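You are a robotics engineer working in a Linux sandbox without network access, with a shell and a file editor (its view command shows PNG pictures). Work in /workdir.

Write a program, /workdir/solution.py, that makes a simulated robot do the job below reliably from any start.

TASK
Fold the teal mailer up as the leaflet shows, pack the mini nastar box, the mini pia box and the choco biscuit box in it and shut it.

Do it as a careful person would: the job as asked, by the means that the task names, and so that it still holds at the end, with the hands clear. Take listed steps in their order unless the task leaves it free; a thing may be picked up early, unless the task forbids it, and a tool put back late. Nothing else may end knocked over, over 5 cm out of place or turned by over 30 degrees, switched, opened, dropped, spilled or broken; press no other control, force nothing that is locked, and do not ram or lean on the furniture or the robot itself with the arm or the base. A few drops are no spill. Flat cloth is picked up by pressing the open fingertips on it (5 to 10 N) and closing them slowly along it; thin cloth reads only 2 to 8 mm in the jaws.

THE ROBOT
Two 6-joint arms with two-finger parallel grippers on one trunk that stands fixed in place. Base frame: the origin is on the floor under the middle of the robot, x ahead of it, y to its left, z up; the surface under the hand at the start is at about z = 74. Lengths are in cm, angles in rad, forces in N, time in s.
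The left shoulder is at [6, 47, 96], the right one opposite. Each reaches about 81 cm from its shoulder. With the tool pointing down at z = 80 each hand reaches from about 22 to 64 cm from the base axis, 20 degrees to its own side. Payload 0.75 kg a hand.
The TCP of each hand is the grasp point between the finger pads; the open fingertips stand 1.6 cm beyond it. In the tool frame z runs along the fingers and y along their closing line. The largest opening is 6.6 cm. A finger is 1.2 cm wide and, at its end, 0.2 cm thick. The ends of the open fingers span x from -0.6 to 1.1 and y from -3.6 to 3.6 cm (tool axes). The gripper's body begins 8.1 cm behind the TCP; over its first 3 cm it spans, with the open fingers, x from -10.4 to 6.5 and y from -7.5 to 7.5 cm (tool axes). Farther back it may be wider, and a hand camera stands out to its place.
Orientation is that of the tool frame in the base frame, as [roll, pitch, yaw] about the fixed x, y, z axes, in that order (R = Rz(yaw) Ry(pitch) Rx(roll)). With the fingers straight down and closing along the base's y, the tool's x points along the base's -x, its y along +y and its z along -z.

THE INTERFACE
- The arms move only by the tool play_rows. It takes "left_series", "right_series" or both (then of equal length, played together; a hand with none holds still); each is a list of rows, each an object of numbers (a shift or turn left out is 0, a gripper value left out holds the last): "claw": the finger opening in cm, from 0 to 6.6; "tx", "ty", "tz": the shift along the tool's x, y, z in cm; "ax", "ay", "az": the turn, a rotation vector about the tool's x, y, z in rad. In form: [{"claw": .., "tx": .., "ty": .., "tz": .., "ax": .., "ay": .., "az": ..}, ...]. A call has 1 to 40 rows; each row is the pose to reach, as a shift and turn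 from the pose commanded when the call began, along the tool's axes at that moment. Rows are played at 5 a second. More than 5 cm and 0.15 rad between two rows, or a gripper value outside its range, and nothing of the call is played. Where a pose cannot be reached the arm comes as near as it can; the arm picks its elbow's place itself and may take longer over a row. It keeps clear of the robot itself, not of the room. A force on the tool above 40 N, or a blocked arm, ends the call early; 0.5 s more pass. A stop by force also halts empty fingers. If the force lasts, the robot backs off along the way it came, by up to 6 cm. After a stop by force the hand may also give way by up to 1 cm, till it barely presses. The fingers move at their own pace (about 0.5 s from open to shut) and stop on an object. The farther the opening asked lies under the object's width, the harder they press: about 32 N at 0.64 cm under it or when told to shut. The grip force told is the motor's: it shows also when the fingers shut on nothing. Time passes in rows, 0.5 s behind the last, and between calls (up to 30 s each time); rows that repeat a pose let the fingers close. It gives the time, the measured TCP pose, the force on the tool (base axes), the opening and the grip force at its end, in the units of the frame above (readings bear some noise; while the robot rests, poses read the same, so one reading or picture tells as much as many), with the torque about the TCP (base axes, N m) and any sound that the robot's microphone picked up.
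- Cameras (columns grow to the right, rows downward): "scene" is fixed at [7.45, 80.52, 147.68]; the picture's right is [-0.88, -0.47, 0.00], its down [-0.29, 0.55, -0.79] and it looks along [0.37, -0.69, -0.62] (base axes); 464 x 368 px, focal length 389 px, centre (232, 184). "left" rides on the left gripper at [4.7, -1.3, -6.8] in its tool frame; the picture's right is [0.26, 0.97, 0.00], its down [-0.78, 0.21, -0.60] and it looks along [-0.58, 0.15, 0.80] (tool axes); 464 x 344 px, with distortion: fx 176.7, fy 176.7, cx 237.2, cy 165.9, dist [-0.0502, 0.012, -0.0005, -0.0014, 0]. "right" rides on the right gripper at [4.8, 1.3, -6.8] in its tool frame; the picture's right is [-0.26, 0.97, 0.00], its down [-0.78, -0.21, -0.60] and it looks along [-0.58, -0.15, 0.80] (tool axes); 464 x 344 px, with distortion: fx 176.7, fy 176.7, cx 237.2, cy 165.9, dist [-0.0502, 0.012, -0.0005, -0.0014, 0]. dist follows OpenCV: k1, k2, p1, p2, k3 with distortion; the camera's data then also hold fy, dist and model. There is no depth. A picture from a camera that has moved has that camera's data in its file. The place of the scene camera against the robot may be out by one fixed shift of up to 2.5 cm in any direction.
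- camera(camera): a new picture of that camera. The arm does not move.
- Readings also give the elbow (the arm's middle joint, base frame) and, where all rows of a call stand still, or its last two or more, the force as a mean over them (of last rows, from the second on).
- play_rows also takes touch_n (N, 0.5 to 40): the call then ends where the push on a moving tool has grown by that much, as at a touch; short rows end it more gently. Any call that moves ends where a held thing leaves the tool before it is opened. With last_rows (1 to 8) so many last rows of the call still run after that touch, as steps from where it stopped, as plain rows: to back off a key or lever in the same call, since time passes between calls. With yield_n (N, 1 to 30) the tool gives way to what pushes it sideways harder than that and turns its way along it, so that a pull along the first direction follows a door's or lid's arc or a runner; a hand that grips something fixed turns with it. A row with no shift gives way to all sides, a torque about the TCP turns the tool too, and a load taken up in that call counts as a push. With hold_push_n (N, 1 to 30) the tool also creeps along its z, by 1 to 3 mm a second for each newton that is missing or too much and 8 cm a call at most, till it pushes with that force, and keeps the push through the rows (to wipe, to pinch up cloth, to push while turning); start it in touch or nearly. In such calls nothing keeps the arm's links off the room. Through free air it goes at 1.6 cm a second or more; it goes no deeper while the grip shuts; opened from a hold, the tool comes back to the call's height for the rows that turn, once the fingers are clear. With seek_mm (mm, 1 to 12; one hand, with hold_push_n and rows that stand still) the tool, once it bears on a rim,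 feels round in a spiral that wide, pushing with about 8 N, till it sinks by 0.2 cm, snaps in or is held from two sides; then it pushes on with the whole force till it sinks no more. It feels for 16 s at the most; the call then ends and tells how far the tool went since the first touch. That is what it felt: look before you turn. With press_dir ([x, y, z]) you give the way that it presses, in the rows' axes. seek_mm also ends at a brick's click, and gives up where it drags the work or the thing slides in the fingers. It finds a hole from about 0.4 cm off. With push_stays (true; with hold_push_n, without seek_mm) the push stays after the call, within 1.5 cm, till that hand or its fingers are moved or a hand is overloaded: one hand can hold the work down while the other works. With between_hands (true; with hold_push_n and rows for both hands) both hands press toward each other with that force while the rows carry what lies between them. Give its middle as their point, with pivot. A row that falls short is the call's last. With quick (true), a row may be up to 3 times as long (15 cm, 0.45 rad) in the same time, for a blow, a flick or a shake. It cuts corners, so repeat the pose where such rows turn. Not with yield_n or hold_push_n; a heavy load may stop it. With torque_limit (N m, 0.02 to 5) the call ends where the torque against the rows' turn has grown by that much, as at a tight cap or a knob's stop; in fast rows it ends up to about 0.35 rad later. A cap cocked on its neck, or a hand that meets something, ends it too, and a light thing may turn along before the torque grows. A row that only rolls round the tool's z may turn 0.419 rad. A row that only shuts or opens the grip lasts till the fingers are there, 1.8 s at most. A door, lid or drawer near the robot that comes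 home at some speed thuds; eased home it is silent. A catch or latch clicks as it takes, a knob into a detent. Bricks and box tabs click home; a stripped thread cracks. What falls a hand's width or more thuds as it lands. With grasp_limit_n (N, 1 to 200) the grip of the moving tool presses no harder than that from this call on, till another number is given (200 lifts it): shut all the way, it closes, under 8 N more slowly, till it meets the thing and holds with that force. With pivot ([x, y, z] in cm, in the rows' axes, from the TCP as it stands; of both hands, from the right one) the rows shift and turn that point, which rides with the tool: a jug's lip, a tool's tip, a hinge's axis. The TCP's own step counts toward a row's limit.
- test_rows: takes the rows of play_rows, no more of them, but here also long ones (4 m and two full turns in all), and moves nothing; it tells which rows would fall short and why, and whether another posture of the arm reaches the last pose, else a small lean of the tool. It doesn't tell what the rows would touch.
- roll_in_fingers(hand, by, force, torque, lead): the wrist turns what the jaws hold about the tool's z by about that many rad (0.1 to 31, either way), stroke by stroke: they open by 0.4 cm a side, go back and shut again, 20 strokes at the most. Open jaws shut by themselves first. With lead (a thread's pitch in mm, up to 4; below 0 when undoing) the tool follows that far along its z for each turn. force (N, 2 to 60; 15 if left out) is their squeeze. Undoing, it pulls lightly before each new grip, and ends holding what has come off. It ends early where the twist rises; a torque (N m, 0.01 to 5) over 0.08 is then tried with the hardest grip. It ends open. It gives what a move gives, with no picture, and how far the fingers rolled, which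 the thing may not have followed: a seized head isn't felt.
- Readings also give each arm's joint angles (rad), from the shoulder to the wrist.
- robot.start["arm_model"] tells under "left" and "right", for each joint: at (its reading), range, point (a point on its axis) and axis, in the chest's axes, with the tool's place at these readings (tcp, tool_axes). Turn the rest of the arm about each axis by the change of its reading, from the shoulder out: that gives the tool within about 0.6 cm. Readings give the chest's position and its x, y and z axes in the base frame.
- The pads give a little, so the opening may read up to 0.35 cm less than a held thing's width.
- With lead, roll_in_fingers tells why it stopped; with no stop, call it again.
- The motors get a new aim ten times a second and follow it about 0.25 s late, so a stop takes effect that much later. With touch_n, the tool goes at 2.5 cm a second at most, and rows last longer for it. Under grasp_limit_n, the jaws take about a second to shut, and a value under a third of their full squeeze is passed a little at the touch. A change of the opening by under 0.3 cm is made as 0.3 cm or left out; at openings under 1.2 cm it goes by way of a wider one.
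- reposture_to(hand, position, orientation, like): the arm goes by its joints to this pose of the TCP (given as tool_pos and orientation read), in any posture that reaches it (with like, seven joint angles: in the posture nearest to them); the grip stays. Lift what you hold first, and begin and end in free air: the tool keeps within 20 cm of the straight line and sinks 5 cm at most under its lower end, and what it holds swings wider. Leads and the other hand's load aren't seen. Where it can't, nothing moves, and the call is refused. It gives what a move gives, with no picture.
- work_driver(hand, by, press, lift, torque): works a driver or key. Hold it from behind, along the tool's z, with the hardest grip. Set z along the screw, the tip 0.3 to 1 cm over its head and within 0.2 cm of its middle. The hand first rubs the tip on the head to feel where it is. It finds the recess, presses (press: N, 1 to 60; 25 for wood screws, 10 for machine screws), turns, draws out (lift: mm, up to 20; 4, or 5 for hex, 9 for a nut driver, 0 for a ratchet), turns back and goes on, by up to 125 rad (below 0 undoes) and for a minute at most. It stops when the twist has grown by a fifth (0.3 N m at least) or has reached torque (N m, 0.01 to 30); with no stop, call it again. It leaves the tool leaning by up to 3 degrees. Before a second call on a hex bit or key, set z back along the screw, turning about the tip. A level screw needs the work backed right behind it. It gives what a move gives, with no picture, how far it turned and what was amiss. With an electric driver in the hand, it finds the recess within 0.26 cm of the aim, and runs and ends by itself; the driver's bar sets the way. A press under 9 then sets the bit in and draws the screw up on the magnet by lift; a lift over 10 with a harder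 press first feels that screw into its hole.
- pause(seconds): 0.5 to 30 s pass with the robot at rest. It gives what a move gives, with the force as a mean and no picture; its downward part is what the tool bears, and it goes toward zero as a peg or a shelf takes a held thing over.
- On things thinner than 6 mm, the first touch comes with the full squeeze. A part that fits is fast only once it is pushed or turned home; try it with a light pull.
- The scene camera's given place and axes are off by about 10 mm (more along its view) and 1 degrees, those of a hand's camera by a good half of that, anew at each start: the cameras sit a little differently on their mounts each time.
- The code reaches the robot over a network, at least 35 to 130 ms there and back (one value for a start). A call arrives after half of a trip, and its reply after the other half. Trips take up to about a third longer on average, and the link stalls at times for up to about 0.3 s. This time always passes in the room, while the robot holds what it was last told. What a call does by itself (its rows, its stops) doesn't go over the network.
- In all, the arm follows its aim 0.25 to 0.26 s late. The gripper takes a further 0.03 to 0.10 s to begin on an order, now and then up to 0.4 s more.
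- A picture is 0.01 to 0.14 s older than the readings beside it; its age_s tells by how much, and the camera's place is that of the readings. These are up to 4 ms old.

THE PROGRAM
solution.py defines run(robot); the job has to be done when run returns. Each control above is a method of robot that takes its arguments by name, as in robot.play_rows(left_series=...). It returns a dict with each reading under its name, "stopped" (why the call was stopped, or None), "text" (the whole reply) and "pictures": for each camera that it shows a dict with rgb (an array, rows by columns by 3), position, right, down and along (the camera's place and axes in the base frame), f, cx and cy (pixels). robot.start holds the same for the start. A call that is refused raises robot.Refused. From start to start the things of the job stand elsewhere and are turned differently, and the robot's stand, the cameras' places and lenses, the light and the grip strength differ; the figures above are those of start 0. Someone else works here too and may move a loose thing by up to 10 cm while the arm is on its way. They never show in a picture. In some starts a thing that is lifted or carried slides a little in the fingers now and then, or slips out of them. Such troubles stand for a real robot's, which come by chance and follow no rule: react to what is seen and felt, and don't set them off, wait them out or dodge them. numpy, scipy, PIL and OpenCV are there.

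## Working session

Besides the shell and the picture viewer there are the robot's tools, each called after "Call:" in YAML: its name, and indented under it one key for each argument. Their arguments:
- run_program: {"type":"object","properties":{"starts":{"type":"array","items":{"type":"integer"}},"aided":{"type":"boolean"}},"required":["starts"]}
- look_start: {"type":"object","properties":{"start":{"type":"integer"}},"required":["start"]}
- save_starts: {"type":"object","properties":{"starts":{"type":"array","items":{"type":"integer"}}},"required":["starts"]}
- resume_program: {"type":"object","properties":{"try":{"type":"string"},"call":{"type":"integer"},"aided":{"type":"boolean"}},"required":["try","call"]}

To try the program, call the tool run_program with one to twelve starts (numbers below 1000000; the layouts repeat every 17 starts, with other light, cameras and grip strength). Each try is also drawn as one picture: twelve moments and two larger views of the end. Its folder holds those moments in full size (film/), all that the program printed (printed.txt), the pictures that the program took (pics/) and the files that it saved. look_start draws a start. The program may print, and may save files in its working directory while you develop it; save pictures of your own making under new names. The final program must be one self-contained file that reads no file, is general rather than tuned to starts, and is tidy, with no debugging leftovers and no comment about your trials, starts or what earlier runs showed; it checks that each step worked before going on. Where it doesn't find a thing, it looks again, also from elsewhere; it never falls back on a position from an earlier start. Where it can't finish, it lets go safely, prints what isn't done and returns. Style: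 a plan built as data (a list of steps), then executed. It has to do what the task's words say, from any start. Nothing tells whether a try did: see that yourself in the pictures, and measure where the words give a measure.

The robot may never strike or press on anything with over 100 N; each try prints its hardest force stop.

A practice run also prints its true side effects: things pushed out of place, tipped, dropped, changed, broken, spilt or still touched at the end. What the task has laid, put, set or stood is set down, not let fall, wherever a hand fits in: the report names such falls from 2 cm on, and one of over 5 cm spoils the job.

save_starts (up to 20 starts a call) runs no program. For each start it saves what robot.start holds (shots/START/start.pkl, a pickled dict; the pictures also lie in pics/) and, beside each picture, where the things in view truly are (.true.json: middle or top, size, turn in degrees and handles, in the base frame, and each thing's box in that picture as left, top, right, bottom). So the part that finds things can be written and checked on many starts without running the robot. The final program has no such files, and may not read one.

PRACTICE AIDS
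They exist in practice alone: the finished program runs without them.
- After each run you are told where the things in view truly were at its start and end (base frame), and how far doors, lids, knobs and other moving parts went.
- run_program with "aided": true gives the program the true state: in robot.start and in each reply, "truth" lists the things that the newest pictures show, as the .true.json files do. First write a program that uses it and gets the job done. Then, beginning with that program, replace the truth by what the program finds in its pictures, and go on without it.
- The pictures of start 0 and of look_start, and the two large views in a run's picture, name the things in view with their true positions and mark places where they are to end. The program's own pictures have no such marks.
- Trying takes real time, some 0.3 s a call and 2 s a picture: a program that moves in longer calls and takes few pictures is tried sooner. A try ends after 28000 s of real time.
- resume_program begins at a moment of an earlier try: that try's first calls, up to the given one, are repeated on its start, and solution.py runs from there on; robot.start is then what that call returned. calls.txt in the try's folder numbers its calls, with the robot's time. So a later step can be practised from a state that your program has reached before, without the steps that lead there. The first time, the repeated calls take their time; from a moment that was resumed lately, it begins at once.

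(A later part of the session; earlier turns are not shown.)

```bash
cd /workdir && cp -r src bak/src_076 && cat src/handle.py
```

```text
BLANK_PLACES = [(37.3, y, yaw) for y in (-1, -3, -5, -7, -9, -11) for yaw in (-90, -95)]
BOX_PLACES = [(37.3, -1, -90), (36.5, -2, -90), (35.7, -2.5, -90), (35, -3, -90), (35, -3, -85)]
ROOM = [mirrored([(31, -15), (31, 16)]), mirrored([(20, 16), (20, 31)])]     # the hands come low within this
ELBOW_ROOM = [mirrored([(44, 0), (44, 9), (36, 11), (30, 14), (12, 14.5)])]     # and the arms within this
FLAT_SPOTS = [(0, 0), (0, 25)] + mirrored([(20, 0), (13, 0), (6, -9), (6, 8.5), (10.6, 8.5), (10.5, 17), (5, 17)])
FINGERS = [rectangle(4, 9.6)]
GRIP_HEIGHT = 0.85
GOOD_GRIP, TOUCH = 8, 7.5      # N with which a good is held, and at which a sinking hand stops


class Handling:
    """The moves that shift the blank and carry the goods."""

    def choose_workplaces(self):
        """The handiest places clear of the leaflet: for the flat blank, and for the box once its long walls stand."""
        obstacles = grown(self.bench.fixtures & (MAP_X > 40), 1.5)

        def best(poses, outlines):
            return np.array(min(poses, key=lambda pose: (footprint(outlines, [pose]) & obstacles).sum()), float)

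        return best(BLANK_PLACES, BLANK), best(BOX_PLACES, ELBOW_ROOM)

    @property
    def workplace(self):
        return self.workplaces[int(min(self.box.angles['front'], self.box.angles['back']) > 70)]

    def route(self):
        """Poses through which the blank gets to the workplace, clear of the leaflet and of as many goods as may be."""
        start, obstacles, goods = self.box.pose, grown(self.bench.fixtures & (MAP_X > 40), 1.5), grown(self.bench.goods(), 1.5)
        way = self.workplace - start
        way[2] = wrap(way[2])

        def bent(dx, dy):
            return [start + f * way + np.sin(np.pi * f) * np.array([dx, dy, 0]) for f in np.linspace(0, 1, 11)]

        def cost(bend):
            swept = footprint(BLANK, bent(*bend))
            return 50 * (swept & obstacles).sum() + (swept & goods).sum() + 8 * np.hypot(*bend)

        return bent(*min(product((0, -3, 3), (0, -4, 4, -8, 8)), key=cost))

    def room(self):
        """The cells where no good may lie."""
        return footprint(ROOM, self.workplaces) | grown(footprint(BLANK, self.route()), 2)

    def in_the_way(self):
        room = self.room()
        return [name for name, place in self.bench.places.items()
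                if place is None or (footprint([rectangle(*GOODS[name])], [place]) & room).any()]

    def has_room(self):
        return not self.in_the_way()

    def lies_square(self, slack=1.0):
        return (np.abs(wrap(self.box.pose - self.workplace)) < slack * np.array([0.8, 1.1, 2.6])).all()

    def is_flat(self):
        return all(abs(angle) < 8 for angle in self.box.angles.values())

    def drag_spots(self, hand):
        """Where a hand may press on the mailer to slide it."""
        if self.is_flat():
            return [(u, v, CARD + 0.25) for u, v in FLAT_SPOTS]
        if self.is_locked(hand):
            return [(SIDE[hand] * 8.3, -1.2, WALL_H + 0.5)] if self.box.angles['lid'] < 5 else []
        return [(SIDE[hand] * 14.5, 0, CARD + 0.25)] if self.box.angles[hand + ' outer'] < 10 else []

    def drag(self):
        """Press on the mailer with both hands and slide it along its route, as far as they reach."""
        poses, flat = np.array(self.route()), self.is_flat()

        def on(hand, spot, pose):
            frame = Mailer(*Mailer(*pose).world(spot)[:2], MIDDLE.pose[2] if flat else pose[2], self.box.z)
            return frame.side_aim(hand, (0, 0, spot[2]), 0, 60, 90, 0, centred=True)

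        def options(hand, margin):
            for spot in self.drag_spots(hand):
                aims = [on(hand, spot, pose) for pose in poses]
                within = [self.rig.arms[hand].can(aim.but(9 * UP), aim, margin=margin) for aim in aims]
                yield spot, np.array([aim.p for aim in aims]), np.array(within)

        def merit(pair):
            (_, left, left_can), (_, right, right_can) = pair
            count = np.cumprod(left_can & right_can & (left[:, 1] - right[:, 1] > 13)).sum()
            return count, min(np.linalg.norm(left[0] - right[0]), 30) - 0.1 * (left[:, 0] + right[:, 0]).max()

        for margin in range(1 + self.extra, -1, -1):
            pair = max(product(*(options(hand, margin) for hand in HANDS)), key=merit, default=None)
            count = merit(pair)[0] if pair else 0
            if count >= 3:
                break
        else:
            raise Trouble('the hands cannot slide the mailer')
        spots, before = {hand: option[0] for hand, option in zip(HANDS, pair)}, self.box.pose.copy()
        dev.log('   drag', spots, count, poses[count - 1])  #DEV
        for hand in HANDS:
            self.park(hand)
        self.inspect('right', shift=0.2)
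        if np.abs(self.box.pose - before).max() > 2:
            return
        for hand in HANDS:
            self.press(hand, on(hand, spots[hand], poses[0]), 11)
        length = max(np.linalg.norm(np.diff(path[:count], axis=0), axis=1).sum() for _, path, _ in pair)
        way = [lookup(dict(enumerate(poses)), k) for k in np.linspace(0, count - 1, int(length / 0.7) + 4)]
        aims = {hand: [on(hand, spots[hand], pose) for pose in way + way[-1:] * 2] for hand in HANDS}
        self.rig.together({hand: [b.but(push=4 * unit(b.p - a.p + 1e-6 * UP) * [1, 1, 0] - 11 * UP)
                                  for a, b in zip(course, course[1:])] for hand, course in aims.items()})
        self.box.pose = np.array([*way[-1][:2], wrap(way[-1][2])])
        for hand in HANDS:
            self.leave(hand, up=8)
            self.park(hand)
        self.inspect('right', shift=1.5)

    def grip_at(self, place, height, lean, claw=0.0):
        """The aim that has a good at this place between the fingers, the tool leaning along the good."""
        return Mailer(*place, self.box.z).aim((0, 0, height), heading(0, 90 - lean), (0, 1, 0), claw, (1, 0, 0), centred=True)

    def hands_for(self, place):
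        return HANDS if place[1] > self.workplace[1] else HANDS[::-1]

    def grips(self, hand, place):
        """The ways (turned place, lean) in which the hand can take a good there, the most upright first."""
        for lean, turn in product((0, -6, 6, -12, 12, -24), (0, 180)):
            aim = self.grip_at(np.add(place, (0, 0, turn)), GRIP_HEIGHT, lean)
            if self.rig.arms[hand].can(aim.but(8 * UP), aim, margin=1.5 + self.extra):
                yield np.add(place, (0, 0, turn)), lean

    def is_handy(self, place):
        """Whether a good at this place can be taken with the tool upright."""
        return any(lean == 0 for _, lean in islice(self.grips(self.hands_for(place)[0], place), 1))

    def note_goods(self, names, views):
        """Bring the places of these goods up to date, as far as the views show them."""
        places = self.bench.places
        for name in names:
            found = self.bench.find(name, views, near=places[name])
            places[name] = places[name] if found is None else found

    def sight(self, name, hand):
        """Look at a good and its neighbours with a hand's camera. Returns how far from its expected place it lies."""
        view, places, before = self.picture(hand), self.bench.places, self.bench.places[name]
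        self.belief.place(view)
        self.note_goods([other for other, place in places.items()
                         if other != name and place is not None and np.hypot(*(place - before)[:2]) < 25], [view])
        place = places[name] = self.bench.find(name, [view], near=before)
        dev.good(self, name, place)  #DEV
        dev.log('   places', *places.values())  #DEV
        if dev.DRY: place = self.bench.places[name] = before  #DEV
        return np.full(3, np.inf) if place is None else wrap(place - before, 180)

    def locate(self, name):
        """Look at a good from above; if it is not there, look for it all over the table. Returns the hand above it."""
        for _ in range(3):
            place = self.bench.places[name]
            if place is not None:
                hand = self.hands_for(place)[0]
                grip = next(self.grips(hand, place), None)
                aim = grip and self.grip_at(grip[0], GRIP_HEIGHT, grip[1], OPEN).but(11 * UP)
                self.rig.swing(hand, aim if aim and self.rig.arms[hand].can(aim) else self.overlook(hand, place))
                if np.hypot(*self.sight(name, hand)[:2]) < 2:
                    return hand
            if self.bench.places[name] is None:
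                views = self.tour(MIDDLE, SURVEY[:2] + SURVEY[-1:])
                for view in views:
                    self.belief.place(view)
                self.bench.places[name] = self.bench.find(name, views)
        raise Trouble(f'the {name} was not found')

    def fingertips_on(self, hand, place, height, claw):
        """An aim for pressing on a spot, the fingers side by side as the robot sees them, leaning as need be."""
        for lean, turn in product((0, 12, 24, 36), (0, 180)):
            toward = unit([*(self.rig.arms[hand].points[1][:2] - place[:2]), 0])
            if place[0] < 30:
                toward = np.array([1.0, 0, 0])
            aim = Mailer(0, 0, 0, self.box.z).aim((*place[:2], height), UP * cosd(lean) + toward * sind(lean),
                                                  np.cross(toward, UP), claw, toward * cosd(turn), centred=True)
            if self.rig.arms[hand].can(aim.but(6 * UP), aim, margin=1.5 + self.extra):
                return aim
        raise Trouble(f'the {hand} hand cannot reach {place[:2].round()}')

    def overlook(self, hand, place):
        return self.fingertips_on(hand, place, GOOD_HEIGHT + 8, OPEN)

    def is_free(self, name, hand, place):
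        """Whether the fingers can get round a good at that place."""
        others = self.bench.goods(but=name) | footprint(BLANK[:1] if self.locked else BLANK, [self.box.pose]) * bool(self.locked)
        return not (footprint(FINGERS, [place]) & others).any() and any(self.grips(hand, place))

    def slide(self, hand, name):
        """Press on a good that cannot be taken where it lies, and slide it to where it can."""
        place, outline = self.bench.places[name], [rectangle(*GOODS[name])]
        obstacles = self.bench.goods(but=name) | footprint(BLANK[:1] if self.locked else BLANK, [self.box.pose])
        obstacles = grown(obstacles, 0.7) | self.bench.fixtures & (MAP_X > 40)
        shifts = [length * heading(azimuth, 0) for length in (3, 5, 8, 12) for azimuth in range(0, 360, 30)]
        shifts.sort(key=lambda d: (footprint(outline, [place + d * f for f in (0.5, 1)]) & obstacles).sum() // 4)
        shift = next((d for d in shifts if all(self.is_free(name, hand, place + d * f) for f in (0.7, 1))), None)
        if shift is None:
            raise Trouble(f'the {name} cannot be taken')
        rig, aim = self.rig, self.fingertips_on(hand, place, GOOD_HEIGHT, 3)
        self.reach(hand, aim.but(0.6 * UP), up=6)
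        rig.lower(hand, aim.p[2] - 0.6, TOUCH)
        push = 0.0
        for _ in range(round(np.linalg.norm(shift))):
            push += 0.6 * (TOUCH + 1 - rig.bearing(hand))
            rig.go(hand, rig.arms[hand].aim.but(unit(shift), push=3 * unit(shift) - push * UP))
        self.leave(hand, up=6)
        self.bench.places[name] = place + shift

    def take(self, hand, name, aim):
        """Check from close above that the good lies at the aim, and grip it lightly."""
        rig, arm = self.rig, self.rig.arms[hand]
        self.reach(hand, aim.but(2.5 * UP, claw=OPEN), up=5)
        rig.trim(hand)
        error = self.sight(name, hand)
        if (np.abs(error) > (1.3, 1.3, 12)).any():
            raise Trouble(f'the {name} has been moved')
        rig.go(hand, arm.aim.but([*error[:2], -0.5]), step=0.6)
        if rig.lower(hand, aim.p[2], TOUCH + self.extra) > 0.3:
            raise Trouble(f'a finger met something beside the {name}')
        rig.grip(hand, 0, limit=GOOD_GRIP, rest=6)
        dev.log('   width', arm.width)  #DEV
        if dev.DRY: arm.width = GOODS[name][1]  #DEV
        if abs(arm.width - GOODS[name][1] + 0.2) > 0.5:
            raise Trouble(f'the fingers have missed the {name}')

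    def carry(self, name, course, most_lean):
        """Take a good and set it down at the end of the course, a list of (place, height of the fingertips).

        course is a function of the hand that gives such lists, the best first."""
        hand = self.locate(name)
        for _ in range(3):
            if not self.is_free(name, hand, self.bench.places[name]):
                self.slide(hand, name)
                hand = self.locate(name)
        rig, arm, places = self.rig, self.rig.arms[hand], self.bench.places
        grips = [(place, lean) for place, lean in self.grips(hand, places[name]) if abs(lean) <= most_lean]
        for stations, (place, lean), turn in ((c, g, t) for c in course(hand) for g in grips for t in (0, 180)):
            first = self.grip_at(place, GRIP_HEIGHT, lean)
            aims = [self.grip_at(np.add(station, (0, 0, turn)), height, lean) for station, height in stations]
            if abs(wrap(stations[0][0][2] + turn - place[2])) < 135 and arm.can(first.but(3 * UP), *aims, margin=1.5):
                break
        else:
            raise Trouble(f'there is no way to carry the {name}')
        dev.log('   carry', hand, place, lean, stations[-1], turn)  #DEV
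        self.take(hand, name, first)
        width, rig.loaded = arm.width, True
        try:
            rig.go(hand, first.but(3 * UP), *aims[:-1], step=2)
            rig.trim(hand)
            if rig.lower(hand, aims[-1].p[2], TOUCH + self.extra) > 0.8:
                raise Trouble(f'the {name} met something on its way down')
        except Slipped:
            places[name] = np.array([*arm.aim.p[:2], place[2]])
            raise
        except Trouble:
            high = max(aim.p[2] for aim in aims) * UP
            rig.go(hand, *[aim.but(high - aim.p * UP, claw=0) for aim in (arm.aim, first)], first)
            raise
        finally:
            rig.loaded = False
        rig.grip(hand, width + 0.6, limit=GOOD_GRIP)
        places[name] = stations[-1][0]
        self.leave(hand, up=1.3)
        for claw in (4.3, width + 0.6):     # this frees fingers that are wedged between the box's walls
            rig.grip(hand, claw, limit=GOOD_GRIP)
        self.leave(hand, up=max(0, self.box.z + 10.3 - arm.aim.p[2]))
        rig.grip(hand, OPEN, rest=0)
        return hand

    def put_aside(self, name):
        """Carry a good to the nearest free place from which it is easily taken."""
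        def course(hand):
            here, spots = self.bench.places[name], []
            taken = np.float32(self.room() | self.bench.fixtures | self.bench.unseen | grown(self.bench.goods(but=name), 2))
            near = np.hypot(*(np.array([MAP_X, MAP_Y]).T - self.rig.arms[hand].points[1][:2]).T) < 56
            for yaw in range(0, 180, 30):
                covered = cv2.filter2D(taken, -1, stencil([rectangle(*np.add(GOODS[name], 2.4))], yaw, 8))
                free = (covered < 0.5) & near & (MAP_X % 2 == 0) & (MAP_Y % 2 == 0) & (MAP_X > 27)
                spots += [np.array([x, y, yaw]) for x, y in zip(MAP_X[free], MAP_Y[free])]
            spots.sort(key=lambda spot: np.hypot(*(spot - here)[:2]) + abs(wrap(spot[2] - here[2], 180)) / 30)
            return ([(spot, GRIP_HEIGHT + 3), (spot, GRIP_HEIGHT + 0.1)] for spot in spots[:60] if self.is_handy(spot))

        self.retire(OTHER[self.hands_for(self.bench.places[name])[0]])
        hand = self.carry(name, course, 24)
        self.locate(name)
        self.retire(hand)

    def clear_away(self):
        """Put aside the goods that are in the way, the farthest first."""
        for name in GOODS:
            if self.bench.places[name] is None:
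                self.retire(self.locate(name))
        for name in sorted(self.in_the_way(), key=lambda name: -self.bench.places[name][0]):
            self.put_aside(name)

    def pack(self, name):
        """Lay a good in the box, on those that are in it."""
        box, level = self.box, CARD + GOOD_HEIGHT * len(self.packed)

        def course(hand):
            return [[(np.array([*box.world((SIDE[hand] * u, 0, 0))[:2], box.pose[2]]), height) for u, height in
                     ((23, 4), (17, 10.3), (0, 10.3), (0, max(2.45, level + GRIP_HEIGHT + 0.2)))]]

        if self.extra and self.look_inside('right', name, level):
            return
        if self.bench.places[name] is not None and not self.is_handy(self.bench.places[name]):
            self.put_aside(name)
            for hand in HANDS:
                self.park(hand)
        self.look_inside(self.carry(name, course, 12), name, level)

    def look_inside(self, hand, name, level):
        """Look into the box from above, and note the good as packed if it lies there."""
        box = self.box
        self.rig.swing(hand, box.side_aim(hand, (SIDE[hand] * 2.5, -1, 12), 0, 78, 90, OPEN, centred=True))
        view = self.picture(hand)
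        self.belief.doubt(0.7, 2)
        self.belief.absorb(view)
        place = self.bench.find(name, [view], level, near=box.pose, radius=4)
        dev.good(self, name, place)  #DEV
        if dev.DRY: place = box.pose  #DEV
        if place is not None and (np.abs(box.local([*place[:2], 0])[:2]) < (5, 3.5)).all():
            self.packed.append(name)
            self.bench.places[name] = None
        self.park(hand)
        self.inspect(hand)
        return name in self.packed

    def is_packed(self, name):
        return name in self.packed
```

```bash
cd /workdir && cat src/plan.py src/job.py
```

```text
# The plan. Poses are (fingertips in the mailer's frame for the right hand, azimuth, elevation, roll).
MIDDLE = Mailer(36, 0, -90)
PARK = ((21, -3, 15), 0, 38, 0)
SURVEY = [((30, 8, 22), 0, 88, 150), ((8, 6, 14), 0, 85, 150), ((10, 2, 10), 0, 45, 90), ((16, -2, 9), 10, 30, 0),
          ((14, 2, 12), 5, 50, -45), ((6, -2, 16), 0, 88, 0), ((22, 6, 22), 0, 88, 0), ((36, -4, 22), 0, 90, 0)]
CLOSE_SURVEY = [((14, 0, 9), 0, 25, -30), ((10, -3, 9), 0, 82, 0), ((10, 0, 9), 0, 80, 150), ((12, 0, 8), 0, 40, 90), PARK]
TRIES = 8

# hand: the one that works; move: a method and its values; goal: ranges of fold angles, or a method that tells;
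# hold: how the other hand holds the mailer meanwhile.
Step = namedtuple('Step', 'hand move goal hold', defaults=(None, None))
BY_FRONT, BY_SIDE, ON_SIDE = ('pinch_front',), ('pinch_side',), ('hold_side',)
BY_END = ('hold', -14.5, 0.8, 0, 28, 53)
DRAG = Step(None, ('drag',), ('lies_square',))
BRING_BACK = Step(None, ('drag',), ('lies_square', 2))
MAKE_ROOM = Step(None, ('clear_away',), ('has_room',))
PRY_FRONT = Step('right', ('pry', 'front', (2.2, -12.2), (0, -1), (1, 0), 1, {'front': 88}, 3.8), {'front': (35, 110)},
                 ('hold', 0.5, 2.5, 14, 25, 47, 90, OPEN, (0, -5)))


def tab(hand, kind, least, hold):
    return f'fold the {hand} {kind} in', [Step(hand, ('crease_tab', kind, 158), {f'{hand} {kind}': (least, 125)}, hold)]


def side_wall(hand):
    s, outer, top, inner = SIDE[hand], hand + ' outer', hand + ' top', hand + ' inner'
    return f'roll the {hand} side wall over the ears', [
        Step(hand, ('pry', inner, (s * END_U, -2), (s, 0), (0, -1), 1, {top: 14, inner: 46}, 2.2), ('end_is_up', hand), BY_FRONT),
        Step(hand, ('raise_side',), {outer: (38, 100)}, BY_FRONT),
        Step(hand, ('roll_side',), ('is_locked', hand), BY_FRONT)]


PLAN = [
    ('find the things', [Step(None, ('survey',))]),
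    ('make room', [MAKE_ROOM]),
    ('lay the blank square and measure it', [DRAG, Step(None, ('calibrate',))]),
    ('keep the room free', [MAKE_ROOM]),
    ('raise the front wall', [PRY_FRONT]),
    ('stand the back wall up', [
        Step('right', ('pry', 'right back ear', (12.86, 8.6), (1, 0), (0, -1), 1, {'right back ear': 48}, 2.5),
             [{'right back ear': (15, 70)}, {'back': (15, 110)}], ('hold', -3, 8.3, 5, 25, 52, 90, OPEN, (5, 0))),
        Step('right', ('raise_back', 84), {'back': (34, 110), 'right back ear': (-70, 11)},
             ('hold', -4.5, -1.7, 0, 22, 80, 180, 0)),
        Step('right', ('crease_back', 156, -68), {'back': (82, 110)}, BY_END)]),
    ('stand the front wall up', [PRY_FRONT, Step('right', ('swing_front', 151), {'front': (82, 110)}, BY_END)]),
    ('bring the box within easy reach', [BRING_BACK]),
    *[tab(hand, kind, 86, BY_FRONT) for hand in HANDS[::-1] for kind in ('back ear', 'front ear')],
    *[side_wall(hand) for hand in HANDS],
    *[(f'pack the {name}', [BRING_BACK, Step(None, ('pack', name), ('is_packed', name))]) for name in GOODS],
    ('fold the tuck flap', [Step('right', ('crease_flap', 140), {'flap': (70, 110)}, BY_SIDE)]),
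    *[tab(hand, 'wing', 92, BY_SIDE) for hand in HANDS[::-1]],
    ('shut the lid', [
        Step('right', ('crease_flap', 140), {'flap': (70, 110), 'lid': (-60, 38)}, ON_SIDE),
        Step('right', ('tip_lid', 55), {'flap': (70, 110), 'lid': (12, 38)}, ON_SIDE),
        Step('right', ('tuck',), [{'flap': (85, 140), 'lid': (62, 100)}, {'flap': (98, 140), 'lid': (46, 100)}]),
        Step('right', ('press_lid',), {'lid': (85, 100)})]),
]


class Job(Folding, Handling):
    """Carries the plan out."""

    def __init__(self, robot):
        dev.JOB = self  #DEV
        self.robot, self.rig = robot, Rig(robot)
        self.box = self.belief = self.bench = self.workplaces = self.holding = None
        self.locked, self.packed, self.extra = set(), [], 0
        self.outcome, self.otherwise = {}, []       # fold angles that a move should leave, and that it may leave

    # Looking

    def picture(self, camera):
        reply = self.robot.camera(camera=camera)
        dev.seen(camera, reply)  #DEV
        hand = camera if camera in HANDS else None
        return View(reply['pictures'][camera], hand, self.rig.arms.get(hand))

    def tour(self, frame, poses):
        """Pictures of both hands from these poses, and one of the scene camera."""
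        views = []
        for hand in HANDS:
            for (u, v, w), *grip in poses:
                aim = frame.side_aim(hand, (SIDE[hand] * u, v, w), *grip, OPEN, centred=True)
                if self.rig.arms[hand].can(aim):
                    self.rig.swing(hand, aim)
                    views.append(self.picture(hand))
                else: dev.log('   skipped', hand, u, v, w)  #DEV
        return views + [self.picture('scene')]

    def survey(self):
        """Find the blank, the goods and the free table, and calibrate arms and cameras on the blank."""
        views = [self.picture(camera) for camera in ('scene', *HANDS)]
        for hand in HANDS:
            self.retire(hand)
        views += self.tour(MIDDLE, SURVEY)
        evidence = np.mean([view.top_down(view.card, TABLE) for view in views if view.p[2] > TABLE + 20], axis=0)
        self.box = Mailer(*best_place(evidence, BLANK, range(-180, 180, 4), 32)[1:])
        self.belief = Belief(self.rig.arms, self.box)
        used = [self.belief.absorb(view) for view in views]
        dev.report(self, used)  #DEV
        if sum(used) < len(views) / 2:
            raise Trouble('the flat mailer was not found')
        for view in views:
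            self.belief.place(view)
        self.bench = Bench(views, self.box)
        self.workplaces = self.choose_workplaces()
        dev.log('   workplace', *self.workplaces, self.bench.places)  #DEV

    def calibrate(self):
        """Look at the blank once more where it is to be folded, and feel its height with both hands."""
        before, views = self.box.pose.copy(), self.tour(self.box, CLOSE_SURVEY)
        for view in views:
            self.belief.absorb(view)
        dev.report(self, [])  #DEV
        self.note_goods(GOODS, views)
        for hand in HANDS:
            self.hold(hand, SIDE[hand] * 11, 0, 0, 9, 89, 0, 3)
            self.belief.touch(hand, CARD)
            self.leave(hand)
            self.park(hand)
        self.inspect('right')
        if self.has_left(before):
            raise Trouble('the blank has been moved')

    def outlooks(self, hand):
        """Pictures for finding the mailer: from where the hands are, then from above with both hands free."""
        yield from map(self.picture, (hand, 'scene', OTHER[hand]))
        self.recover()
        for hand in HANDS:
            self.retire(hand)
            yield self.picture(hand)
        yield self.picture('scene')
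        for hand in HANDS:
            self.park(hand)
            yield self.picture(hand)

    def inspect(self, hand, earlier=None, shift=0.7):
        """See where the mailer lies now, and the angles of the folds that have been worked on since earlier."""
        box, belief = self.box, self.belief
        if dev.DRY: return self.note_locks()  #DEV
        moved = [name for name in HINGED if earlier and box.angles[name] != earlier[name] and name not in self.locked]
        belief.doubt(shift, 3 * shift)
        for name in HINGED:
            raised = any(abs(box.angles[hinge]) > 4 for hinge in lineage(name))
            belief.loosen(name, 1 if name in self.locked else 3 if raised or name in moved else 0.3)
        views = []
        for view in self.outlooks(hand):
            views.append(view)
            if belief.absorb(view, moved, 0.6) or belief.search(view, moved) or belief.absorb(view, moved):
                break
            dev.log('   no fit', view.hand, belief.debug)  #DEV
        else:
            raise Trouble('the mailer was not found again')
        if moved:
            view = views[0] if len(views) <= 3 else views[-1]
            belief.place(view)
            belief.scan(view, moved, [earlier, *self.otherwise])
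            belief.absorb(view)
        self.note_locks()
        dev.report(self)  #DEV

    def note_locks(self):
        """A side wall that stays rolled has locked with its ears; both of them hold the long walls upright."""
        angles = self.box.angles
        for side in HANDS:
            if angles[side + ' outer'] > 78 and angles[side + ' top'] + angles[side + ' inner'] > 158:
                self.locked |= {f'{side} {part}' for part in ('outer', 'top', 'inner', 'front ear', 'back ear')}
        if all(map(self.is_locked, HANDS)):
            self.locked |= {'front', 'back'}
        angles.update(dict.fromkeys(self.locked, 90))

    # Working

    def park(self, hand):
        """Bring a hand beside the mailer, from where its camera sees all of it."""
        (u, v, w), *grip = PARK
        frame = self.box if self.bench and (self.lies_square(5) or not self.is_flat()) else MIDDLE
        aim = frame.side_aim(hand, (SIDE[hand] * u, v, w), *grip, OPEN, centred=True)
        if self.rig.arms[hand].can(aim):
            self.rig.swing(hand, aim)
        else:
            self.retire(hand)

    def retire(self, hand):
        (u, v, w), *grip = SURVEY[-1]
        self.rig.swing(hand, MIDDLE.side_aim(hand, (SIDE[hand] * u, v, w), *grip, OPEN, centred=True))

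    def change_hold(self, wanted):
        """Have the named hand hold the mailer in the named way, or neither."""
        if wanted == self.holding:
            return
        if self.holding:
            hand, self.holding = self.holding[0], None
            self.let_go(hand)
            self.park(hand)
            self.inspect(hand)
        if wanted:
            self.holding = hand, way, *values = wanted
            before = self.box.pose.copy()
            getattr(self, way)(hand, *values)
            if self.rig.bearing(hand) < 8:
                raise Trouble('the holding hand has missed the mailer')
            self.inspect(OTHER[hand])
            if not self.holding or self.has_left(before):
                raise Trouble('the mailer has got away from the holding hand')

    def has_left(self, pose):
        """Whether the mailer lies well away from this earlier pose."""
        return np.hypot(*(self.box.pose - pose)[:2]) > 2.5 or abs(wrap(self.box.pose[2] - pose[2])) > 12

    def recover(self):
        """After a move that broke off: let go, draw both hands back and park them."""
        holder, self.holding = self.holding and self.holding[0], None
        for hand in sorted(HANDS, key=lambda hand: hand == holder):
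            arm = self.rig.arms[hand]
            for move in (lambda: self.rig.go(hand, arm.aim.but(claw=max(arm.width + 1, 3), push=(0, 0, 0)), grasp_limit_n=200),
                         lambda: self.leave(hand, back=6, up=1),
                         lambda: self.leave(hand, up=max(0, TABLE + 14 - arm.aim.p[2])),
                         lambda: self.park(hand)):
                try:
                    move()
                except Trouble as trouble:
                    print(f'While drawing back, {trouble}.')

    def reached(self, goal):
        if isinstance(goal, list):
            return any(map(self.reached, goal))
        if isinstance(goal, dict):
            return all(low <= self.box.angles[name] <= high for name, (low, high) in goal.items())
        return getattr(self, goal[0])(*goal[1:])

    def attempt(self, step):
        """Make the step's move and look at what has come of it. Returns whether the move ran through."""
        move, *values = step.move
        dev.log('-', step.hand, *step.move, self.extra or '')  #DEV
        self.outcome, self.otherwise, earlier, ran = {}, [], None, True
        try:
            self.change_hold(step.hold and (OTHER[step.hand], *step.hold))
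            if step.hand is None:
                getattr(self, move)(*values)
                return True
            earlier = dict(self.box.angles)
            getattr(self, move)(step.hand, *values)
            self.park(step.hand)
        except Trouble as trouble:
            print(f'In the move {move}, {trouble}.')
            dev.log('   RECOVER', trouble)  #DEV
            if isinstance(trouble, Cramped) and step.hand:
                self.workplace[0] += 0.8
            self.recover()
            ran = False
        if self.bench:
            before = self.box.pose.copy()
            self.box.angles.update(self.outcome)
            self.inspect(step.hand or 'right', earlier, 0.7 if ran else 1.5)
            if self.has_left(before):
                dev.log('   RECOVER second look')  #DEV
                self.recover()
                self.box.angles.update(self.outcome)
                self.inspect(step.hand or 'right', earlier, 1.5)
        return ran

    def work_through(self, steps):
        """Go on from the last step whose goal is reached, until that is the last of them."""
        tries, ran = Counter(), {}
        while True:
            done = [i for i, step in enumerate(steps) if (self.reached(step.goal) if step.goal else ran.get(i))]
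            index = max(done, default=-1) + 1
            if index == len(steps):
                return
            if tries[index] == TRIES:
                raise Trouble(f'it did not work in {TRIES} tries')
            self.extra = min(tries[index], 3)
            for slack in (3 - 0.6 * self.extra, 3, 4):
                if steps[index].hand and not self.lies_square(slack) and all(map(self.drag_spots, HANDS)):
                    self.attempt(DRAG)
            tries[index] += 1
            ran[index] = self.attempt(steps[index])


def run(robot):
    job = Job(robot)
    for index, (task, steps) in enumerate(PLAN):
        if dev.skip(job, task): continue  #DEV
        try:
            job.work_through(steps)
        except Trouble as trouble:
            print(f'Could not {task}: {trouble}. Not done:', '; '.join(task for task, _ in PLAN[index:]))
            dev.log('TROUBLE', trouble)  #DEV
            job.recover()
            break
        except Exception: dev.save(); raise  #DEV
    else:
        print('The mailer is folded, packed and shut.')
    dev.finish(job)  #DEV
```

```bash
cd /workdir && cat src/core.py src/bench.py
```

```text
import re
from collections import Counter, namedtuple
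from itertools import islice, product

import numpy as np
import cv2
from scipy.linalg import block_diag
from scipy.ndimage import map_coordinates
from scipy.optimize import minimize
from scipy.spatial.distance import cdist
from scipy.spatial.transform import Rotation

HANDS = ('left', 'right')
SIDE = {'left': -1, 'right': 1}
OTHER = {'left': 'right', 'right': 'left'}
UP = np.array([0, 0, 1.0])
OPEN = 6.6
TIP = np.array([0.38, 0, 1.62])                      # middle of the fingertips, tool frame
JOINTS = [0, 1, 3, 4, 5, 6]
STIFFNESS = np.array([75, 250, 227, 78, 100, 10.4])  # N m / rad
LAG = np.array([4.5, 11, 8, 3, 3.5, 7]) * 1e-3       # rad by which friction holds a joint back
STAND = np.array([17.6, 84.3])                       # the robot's base board reaches that far ahead and up
HULL = np.array([(x, s * y, z) for s in (-1, 1) for x, y, z in (  # outer corners of the open gripper, from its tips
    (-2.9, 6, -6), (2.4, 6, -6), (-2.2, 6.2, -9), (1.8, 6.2, -9), (0, 7.6, -9.9), (6.1, 2.4, -8.2), (-10.9, 2.1, -10.8))])


class Trouble(Exception):
    """A step did not work out."""


class Slipped(Trouble):
    """A hand has lost what it carried."""


class Cramped(Trouble):
    """A hand had no room in front of the robot's own body."""


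def sind(a):
    return np.sin(np.radians(a))


def cosd(a):
    return np.cos(np.radians(a))


def unit(v):
    v = np.asarray(v, float)
    return v / np.linalg.norm(v)


def rot(v):
    return cv2.Rodrigues(np.asarray(v, float))[0]


def rotvec(R):
    return Rotation.from_matrix(R).as_rotvec()


def wrap(a, period=360):
    return (a + period / 2) % period - period / 2


def span(a, b, step):
    """Values from a (left out) to b in even steps."""
    return np.linspace(a, b, int(np.ceil(abs(b - a) / step)) + 1)[1:]


class Aim:
    """Where the middle of the fingertips is to be, how the tool lies, its opening and the force it exerts."""

    def __init__(self, p, R, claw, push=(0, 0, 0)):
        self.p, self.R, self.claw, self.push = np.array(p, float), R, claw, np.array(push, float)

    def but(self, shift=0.0, back=0.0, claw=None, push=None):
        return Aim(self.p + shift - back * self.R[:, 2], self.R, self.claw if claw is None else claw,
                   self.push if push is None else push)

    def towards(self, other, f):
        return Aim(self.p + f * (other.p - self.p), self.R @ rot(f * rotvec(self.R.T @ other.R)),
                   self.claw + f * (other.claw - self.claw), self.push + f * (other.push - self.push))


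class Arm:
    """Kinematics of one arm, with the offsets between its read and its true joint angles."""

    def __init__(self, model, chest):
        self.at = np.array(model['at'])[JOINTS]
        self.low, self.high = np.array(model['range'])[JOINTS].T + [[0.03], [-0.03]]
        self.points = np.array(model['point'])[JOINTS] + chest
        self.axes = [unit(model['axis'][j]) for j in JOINTS]
        self.tcp = np.array(model['tcp']) + chest
        self.tool = Rotation.from_matrix(np.array(model['tool_axes']).T).as_matrix()
        self.offsets = np.zeros(6)
        self.lag = np.zeros(6)
        self.sag = np.zeros(6)
        self.q = self.q_aim = self.q_sent = self.aim = self.width = None

    def chain(self, q):
        R, t, axes, points = np.eye(3), np.zeros(3), [], []
        for axis, point, angle in zip(self.axes, self.points, q - self.at):
            axes.append(R @ axis)
            points.append(R @ point + t)
            turn = rot(axis * angle)
            t, R = t + R @ (point - turn @ point), R @ turn
        return R @ self.tcp + t, R @ self.tool, np.array(axes), np.array(points)

    def tip(self, q):
        p, R, axes, points = self.chain(q + self.offsets)
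        return p + R @ TIP, R, axes, points

    def solve(self, aim, q):
        """Joint angles near q that reach the aim, or None."""
        for _ in range(60):
            p, R, axes, points = self.tip(q)
            error = np.r_[aim.p - p, 20 * rotvec(aim.R @ R.T)]
            if np.abs(error).max() < 0.004:
                return q
            J = np.vstack([np.cross(axes, p - points).T, 20 * axes.T])
            step = np.linalg.solve(J.T @ J + 0.05 * np.eye(6), J.T @ error)
            q = np.clip(q + step / max(1, np.abs(step).max() / 0.3), self.low, self.high)
        return None

    def posture(self, aim):
        """Joint angles for the aim with the elbow up and the wrist bent down, or None."""
        x, y, _ = aim.p - 21.7 * aim.R[:, 2] - self.points[1]
        for roll in (0, -1.6, 1.6, -2.8, 2.8):
            q = self.solve(aim, np.array([np.arctan2(y, x) * self.axes[0][2], 0.4, 1.3, 0, 1.2, roll]))
            if q is not None and q[4] > 0.15 and q[2] > 0.3 and abs(q[3]) < 2.75:
                return q
        return None

    def track(self, aims, last, q, step=None):
        """Rows of (joint angles, aim) along straight lines from last through the aims, step cm or one aim a row."""
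        rows = []
        for aim in aims:
            count = max(1, np.linalg.norm(aim.p - last.p) / step, np.linalg.norm(aim.push - last.push) / 3,
                        np.linalg.norm(rotvec(last.R.T @ aim.R)) / 0.11) if step else 1
            for f in span(0, 1, 1 / count + 1e-9):
                between = last.towards(aim, f)
                between.angles = getattr(aim, 'angles', None)  #DEV
                q = self.solve(between, q)
                if q is None:
                    raise Trouble(f'a hand cannot reach {between.p.round()}')
                rows.append((q, between))
            last = aim
        return rows

    def can(self, first, *aims, margin=0.0):
        """Whether the hand gets through these aims with its elbow bent and clear of the robot."""
        q = self.posture(first)
        try:
            rows = q is not None and [(q, first)] + self.track(aims, first, q, 4)
        except Trouble:
            return False
        return rows and all(q[2] > 0.45 and (q + self.strain(q, aim.push) <= self.high).all() and self.is_clear(aim, margin)
                            for q, aim in rows)

    def is_clear(self, aim, margin):
        """Whether the gripper keeps off the base board and the shoulder."""
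        hull = aim.p + HULL @ aim.R.T
        at_board = (hull[:, ::2] < STAND + margin).all(axis=1)
        at_shoulder = np.hypot(*(hull - self.points[0])[:, :2].T) < 11 + margin
        return not (at_board | at_shoulder).any()

    def strain(self, q, push):
        """The angles by which the soft joints give while the hand exerts the push."""
        p, _, axes, points = self.tip(q)
        return np.cross(axes, p - points) @ push / 100 / STIFFNESS

    def command(self, q, push):
        """Joint angles to send so that the soft joints come to q and exert the push."""
        self.lag = np.clip(self.lag + 3 * (q - self.q_aim), -LAG, LAG)
        self.q_aim = q
        return q + self.lag + self.sag + self.strain(q, push)

    def parts(self, sent):
        """How many rows the way from the last command to this one takes."""
        (p1, R1), (p2, R2) = self.chain(self.q_sent)[:2], self.chain(sent)[:2]
        return int(max(np.linalg.norm(p2 - p1) / 4.4, np.linalg.norm(rotvec(R1.T @ R2)) / 0.135,
                       np.abs(sent - self.q_sent).max() / 0.25)) + 1

    def send(self, origin, sent, aim, parts):
        """The rows that lead on to the command sent, in a call that begins at the command origin."""
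        (p0, R0), rows = self.chain(origin)[:2], []
        for k in range(1, parts + 1):
            p, R = self.chain(self.q_sent + (sent - self.q_sent) * k / parts)[:2]
            values = np.r_[R0.T @ (p - p0), rotvec(R0.T @ R), np.clip(aim.claw, 0, OPEN)]
            rows.append(dict(zip(('tx', 'ty', 'tz', 'ax', 'ay', 'az', 'claw'), map(float, values))))
        self.q_sent, self.aim = sent, aim
        return rows

    def calibrate(self, offsets):
        self.offsets = offsets
        self.aim = Aim(*self.tip(self.q_aim)[:2], self.aim.claw, self.aim.push)

    def settle(self):
        """Take the measured pose as the commanded one."""
        self.q_aim = self.q_sent = self.q
        self.lag, self.sag = np.zeros(6), np.zeros(6)
        self.aim = Aim(*self.tip(self.q)[:2], self.aim.claw if self.aim else self.width)


class Rig:
    """Moves the two arms."""

    def __init__(self, robot):
        self.robot = robot
        self.loaded = False
        self.clicks = 0
        start = robot.start
        start = dev.start(robot)  #DEV
        self.arms = {h: Arm(start['arm_model'][h], start['chest position']) for h in HANDS}
        self.note(start)
        for arm in self.arms.values():
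            arm.settle()

    def note(self, reply):
        self.reply = reply
        self.clicks += 'click' in reply.get('text', '')
        for hand, arm in self.arms.items():
            arm.q = np.array(reply[hand + '_joint angles'])[JOINTS]
            arm.width = reply[hand + '_gripper_width']

    def play(self, tracks, **options):
        """Play, for one hand or both, lists of (joint angles, aim)."""
        arms = [self.arms[hand] for hand in tracks]
        for hand in tracks: dev.check(self, hand, tracks[hand])  #DEV
        rows = list(zip(*[[(arm.command(q, aim.push), aim) for q, aim in track] for arm, track in zip(arms, tracks.values())]))
        while rows:
            series, used, origins = {hand + '_series': [] for hand in tracks}, [], [arm.q_sent for arm in arms]
            for index, row in enumerate(rows):
                parts = max(arm.parts(sent) for arm, (sent, _) in zip(arms, row))
                if len(used) + parts > 40:
                    break
                used += [index + 1] * parts
                for arm, origin, (sent, aim), lines in zip(arms, origins, row, series.values()):
                    lines += arm.send(origin, sent, aim, parts)
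            dev.before(self)  #DEV
            try:
                self.note(self.robot.play_rows(**series, **options))
                stop = self.reply['stopped']
            except self.robot.Refused as refusal:
                stop = str(refusal)
                dev.log('   REFUSED', stop)  #DEV
            for hand in tracks: dev.moved(self, hand)  #DEV
            if stop and 'held thing left' in stop and not self.loaded:
                for hand, arm in self.arms.items():
                    arm.q_sent = arm.q
                    if hand not in tracks:
                        self.play({hand: [(arm.q_aim, arm.aim)]})
                row = re.search(r'row (\d+)', stop)
                rows = rows[used[min(int(row[1]), len(used)) - 1 if row else -1]:] or rows[-1:]
            elif stop or 'out of reach' in self.reply['text']:
                for arm in self.arms.values() if stop else arms:
                    arm.settle()
                if stop and 'held thing left' in stop:
                    raise Slipped('the load has slipped')
                if "robot's body" in self.reply['text']:
                    raise Cramped('a hand came too near the robot')
                raise Trouble('a hand was stopped' if stop else 'a hand fell short')
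            else:
                rows = rows[used[-1]:]

    def go(self, hand, *aims, step=1.0, rest=1, **options):
        """Move the fingertips along straight lines through the aims, step cm a row."""
        arm = self.arms[hand]
        track = arm.track(aims, arm.aim, arm.q_aim, step)
        self.play({hand: track + track[-1:] * rest}, **options)

    def together(self, courses):
        """Move both hands in step, with one row for each of their aims."""
        self.play({hand: arm.track(courses[hand], arm.aim, arm.q_aim) for hand, arm in self.arms.items()})

    def swing(self, hand, aim):
        """Move through free air by the joints."""
        arm = self.arms[hand]
        goal = arm.posture(aim)
        if goal is None:
            raise Trouble(f'the {hand} hand cannot reach {aim.p.round()}')
        rows = max(np.abs(goal - arm.q_aim).max() / 0.12, np.linalg.norm(aim.p - arm.aim.p) / 3.5, 1)
        self.play({hand: [(arm.q_aim + f * (goal - arm.q_aim), aim) for f in span(0, 1, 1 / rows)]})
        self.learn(hand)

    def learn(self, hand):
        """At rest in free air: note how far the joints hang off their command."""
        arm = self.arms[hand]
        arm.sag += 0.6 * (arm.q_aim - arm.q)

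    def trim(self, hand, tolerance=0.15):
        """Shift the command until the soft arm has truly come to its aim."""
        arm = self.arms[hand]
        goal = arm.aim.p
        for _ in range(3):
            error = goal - arm.tip(arm.q)[0]
            if not tolerance < np.linalg.norm(error) < 2.5:
                break
            self.go(hand, arm.aim.but(np.clip(0.8 * error, -1, 1)))

    def dwell(self, hand):
        """Keep a fold at its aim for some seconds, while its crease gives."""
        arm = self.arms[hand]
        goal = arm.aim.p
        for _ in range(3):
            self.wait(0.8)
            self.go(hand, arm.aim.but(np.clip(0.7 * (goal - arm.tip(arm.q)[0]), -0.7, 0.7)))
        self.wait(2.5)
        dev.log('   dwell', dev.JOB.box.R.T @ (arm.tip(arm.q)[0] - goal))  #DEV

    def lower(self, hand, height, force):
        """Lower the fingertips in small steps to the height, unless that takes more than the force. Returns the way left."""
        arm, held_up = self.arms[hand], False
        while True:
            left = arm.tip(arm.q)[0][2] - height
            if held_up or left < 0.12 or arm.aim.p[2] < height - 0.8:
                return left
            give = arm.tip(arm.q + arm.strain(arm.q, force * UP))[0][2] - height - left
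            self.go(hand, arm.aim.but(-min(left, 0.25, max(give, 0.06)) * UP))
            held_up = self.bearing(hand) > force

    def bearing(self, hand):
        """The force that holds the hand up."""
        return self.reply.get(hand + '_mean force', self.reply[hand + '_force'])[2]

    def grip(self, hand, claw, limit=200, rest=3):
        self.go(hand, self.arms[hand].aim.but(claw=claw), rest=rest, grasp_limit_n=limit)

    def wait(self, seconds):
        self.note(self.robot.pause(seconds=seconds))


# The table and the goods. Colours are told by their hue against that of the table.
NASTAR, PIA, CHOCO = 'mini nastar box', 'mini pia box', 'choco biscuit box'
GOODS = {NASTAR: (11.0, 5.0), PIA: (10.5, 5.2), CHOCO: (10.0, 4.8)}
GOOD_HEIGHT = 1.6


def rectangle(length, width):
    return np.array([(-1, -1), (1, -1), (1, 1), (-1, 1)]) * [length / 2, width / 2]


def footprint(outlines, poses):
    """The cells of the map that the outlines cover at any of the poses."""
    cells = np.zeros(MAP_X.shape, np.uint8)
    for x, y, yaw in poses:
        R = rot(UP * np.radians(yaw))[:2, :2]
        for outline in outlines:
            corners = (np.array(outline) @ R.T + [x - MAP_X[0, 0], y - MAP_Y[0, 0]]) / CELL
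            cv2.fillConvexPoly(cells, np.int32(16 * corners[:, ::-1]), 1, shift=4)
    return cells > 0


def grown(cells, margin):
    return cv2.distanceTransform(np.uint8(~cells), cv2.DIST_L2, 3) * CELL <= margin


def hues(view):
    return np.log((view.rgb[..., [0, 2]] + 8) / (view.rgb[..., 1:2] + 8))


class Bench:
    """Finds the goods and the free part of the table."""

    def __init__(self, views, box):
        self.box = box
        samples = {view.hand: [] for view in views}
        for view in views:
            _, _, pixels, normals, kinds = view.expected_edges(Shape(box))
            column, row = np.int32(np.clip((pixels + 5 * normals)[kinds == STEP], 0, view.size - 1)).T
            samples[view.hand] += list(hues(view)[row, column][view.rgb[row, column, 0] > 70])
        every = sum(samples.values(), [])
        self.table_hue = {hand: np.median(found if len(found) > 30 else every, axis=0) for hand, found in samples.items()}
        kinds = [self.sort(view) for view in views]
        bare = sum(v.top_down(k['table'] | k['card'], box.z) for v, k in zip(views, kinds))
        seen = sum(v.top_down(~k['robot'], box.z) for v, k in zip(views, kinds))
        self.places = {name: self.find(name, views) for name in GOODS}
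        taken = (bare < 0.45 * seen) & (seen > 0.5) & ~grown(self.goods(), 2.5)
        taken = cv2.morphologyEx(np.uint8(taken), cv2.MORPH_OPEN, np.ones((3, 3)))
        self.fixtures = cv2.morphologyEx(taken, cv2.MORPH_CLOSE, np.ones((13, 13))) > 0
        self.unseen = seen < 0.5

    def goods(self, but=None):
        """The cells that the goods cover."""
        cells = np.zeros(MAP_X.shape, bool)
        for name, place in self.places.items():
            if place is not None and name != but:
                cells |= footprint([rectangle(*GOODS[name])], [place])
        return cells

    def sort(self, view):
        """Masks of what the pixels show."""
        hue = hues(view)
        red, blue = (hue - self.table_hue[view.hand]).transpose(2, 0, 1)
        robot = (view.rgb.max(axis=2) < 85) & (np.abs(hue).max(axis=2) < 0.13) & (red < -0.02)
        table = np.hypot(np.where(red < 0, 0.6 * red, red), blue) < 0.05
        return {'robot': robot, 'table': table, 'card': view.teal > 0.12,
                NASTAR: (blue < -0.2) & (red < 0.15), PIA: (red > 0.1) & (blue > 0.15),
                CHOCO: (red > 0.02) & (red < 0.4) & (np.abs(blue) < 0.12) & ~table}

    def find(self, name, views, height=0.0, near=None, radius=15):
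        """The place (x, y, yaw) of a good that lies at this height over the table, or None."""
        kinds, outline, z = [self.sort(view) for view in views], rectangle(*GOODS[name]), self.box.z + height
        foreign = [np.any([k[other] for other in ('table', 'card', NASTAR, PIA) if other != name], axis=0) for k in kinds]
        evidence = sum(v.top_down(k[name] - 0.5 * f, z + GOOD_HEIGHT) for v, k, f in zip(views, kinds, foreign))
        evidence /= np.maximum(1, sum(v.top_down(~k['robot'], z + GOOD_HEIGHT) for v, k in zip(views, kinds)))
        evidence[MAP_X < STAND[0]] = 0
        if near is not None:
            evidence[np.hypot(MAP_X - near[0], MAP_Y - near[1]) > radius + 6] = 0
        area, *place = best_place(evidence, [outline], range(0, 180, 6), 7)
        corners = np.array([(u, v, w) for u, v in outline for w in (0, GOOD_HEIGHT)])
        middle = np.array([*place[:2], z])
        sights = [(v, np.where(f, -1, np.where(k[name], 1, 0.7 * ~k['robot'])), k[name]) for v, k, f in zip(views, kinds, foreign)
                  if v.within(v.project(middle)) and (middle - v.p) @ v.R[:, 2] > 8 and unit(v.p - middle)[2] > sind(24)]
        if area < 7 or not sights:
            return None

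        def silhouette(view, pose):
            hull = cv2.convexHull(np.int32(16 * view.project(Mailer(*pose, z).world(corners)).clip(-2e3, 2e3)))
            return cv2.fillConvexPoly(np.zeros(view.card.shape, np.uint8), hull, 1, shift=4) > 0, cv2.contourArea(hull) / 256

        def misfit(pose):
            return -sum(weight[silhouette(view, pose)[0]].sum() for view, weight, _ in sights)

        simplex = np.array(place) + np.vstack([np.zeros(3), np.diag([0.7, 0.7, 6])])
        place = minimize(misfit, place, method='Nelder-Mead', options={'initial_simplex': simplex, 'xatol': 0.05, 'fatol': 5}).x
        for view, weight, own in sights:
            mask, full = silhouette(view, place)
            self.fill = weight[mask].sum() / full  #DEV
            if weight[mask].sum() > 0.6 * full and own[mask].sum() > 0.22 * full:
                return place
        return None
```

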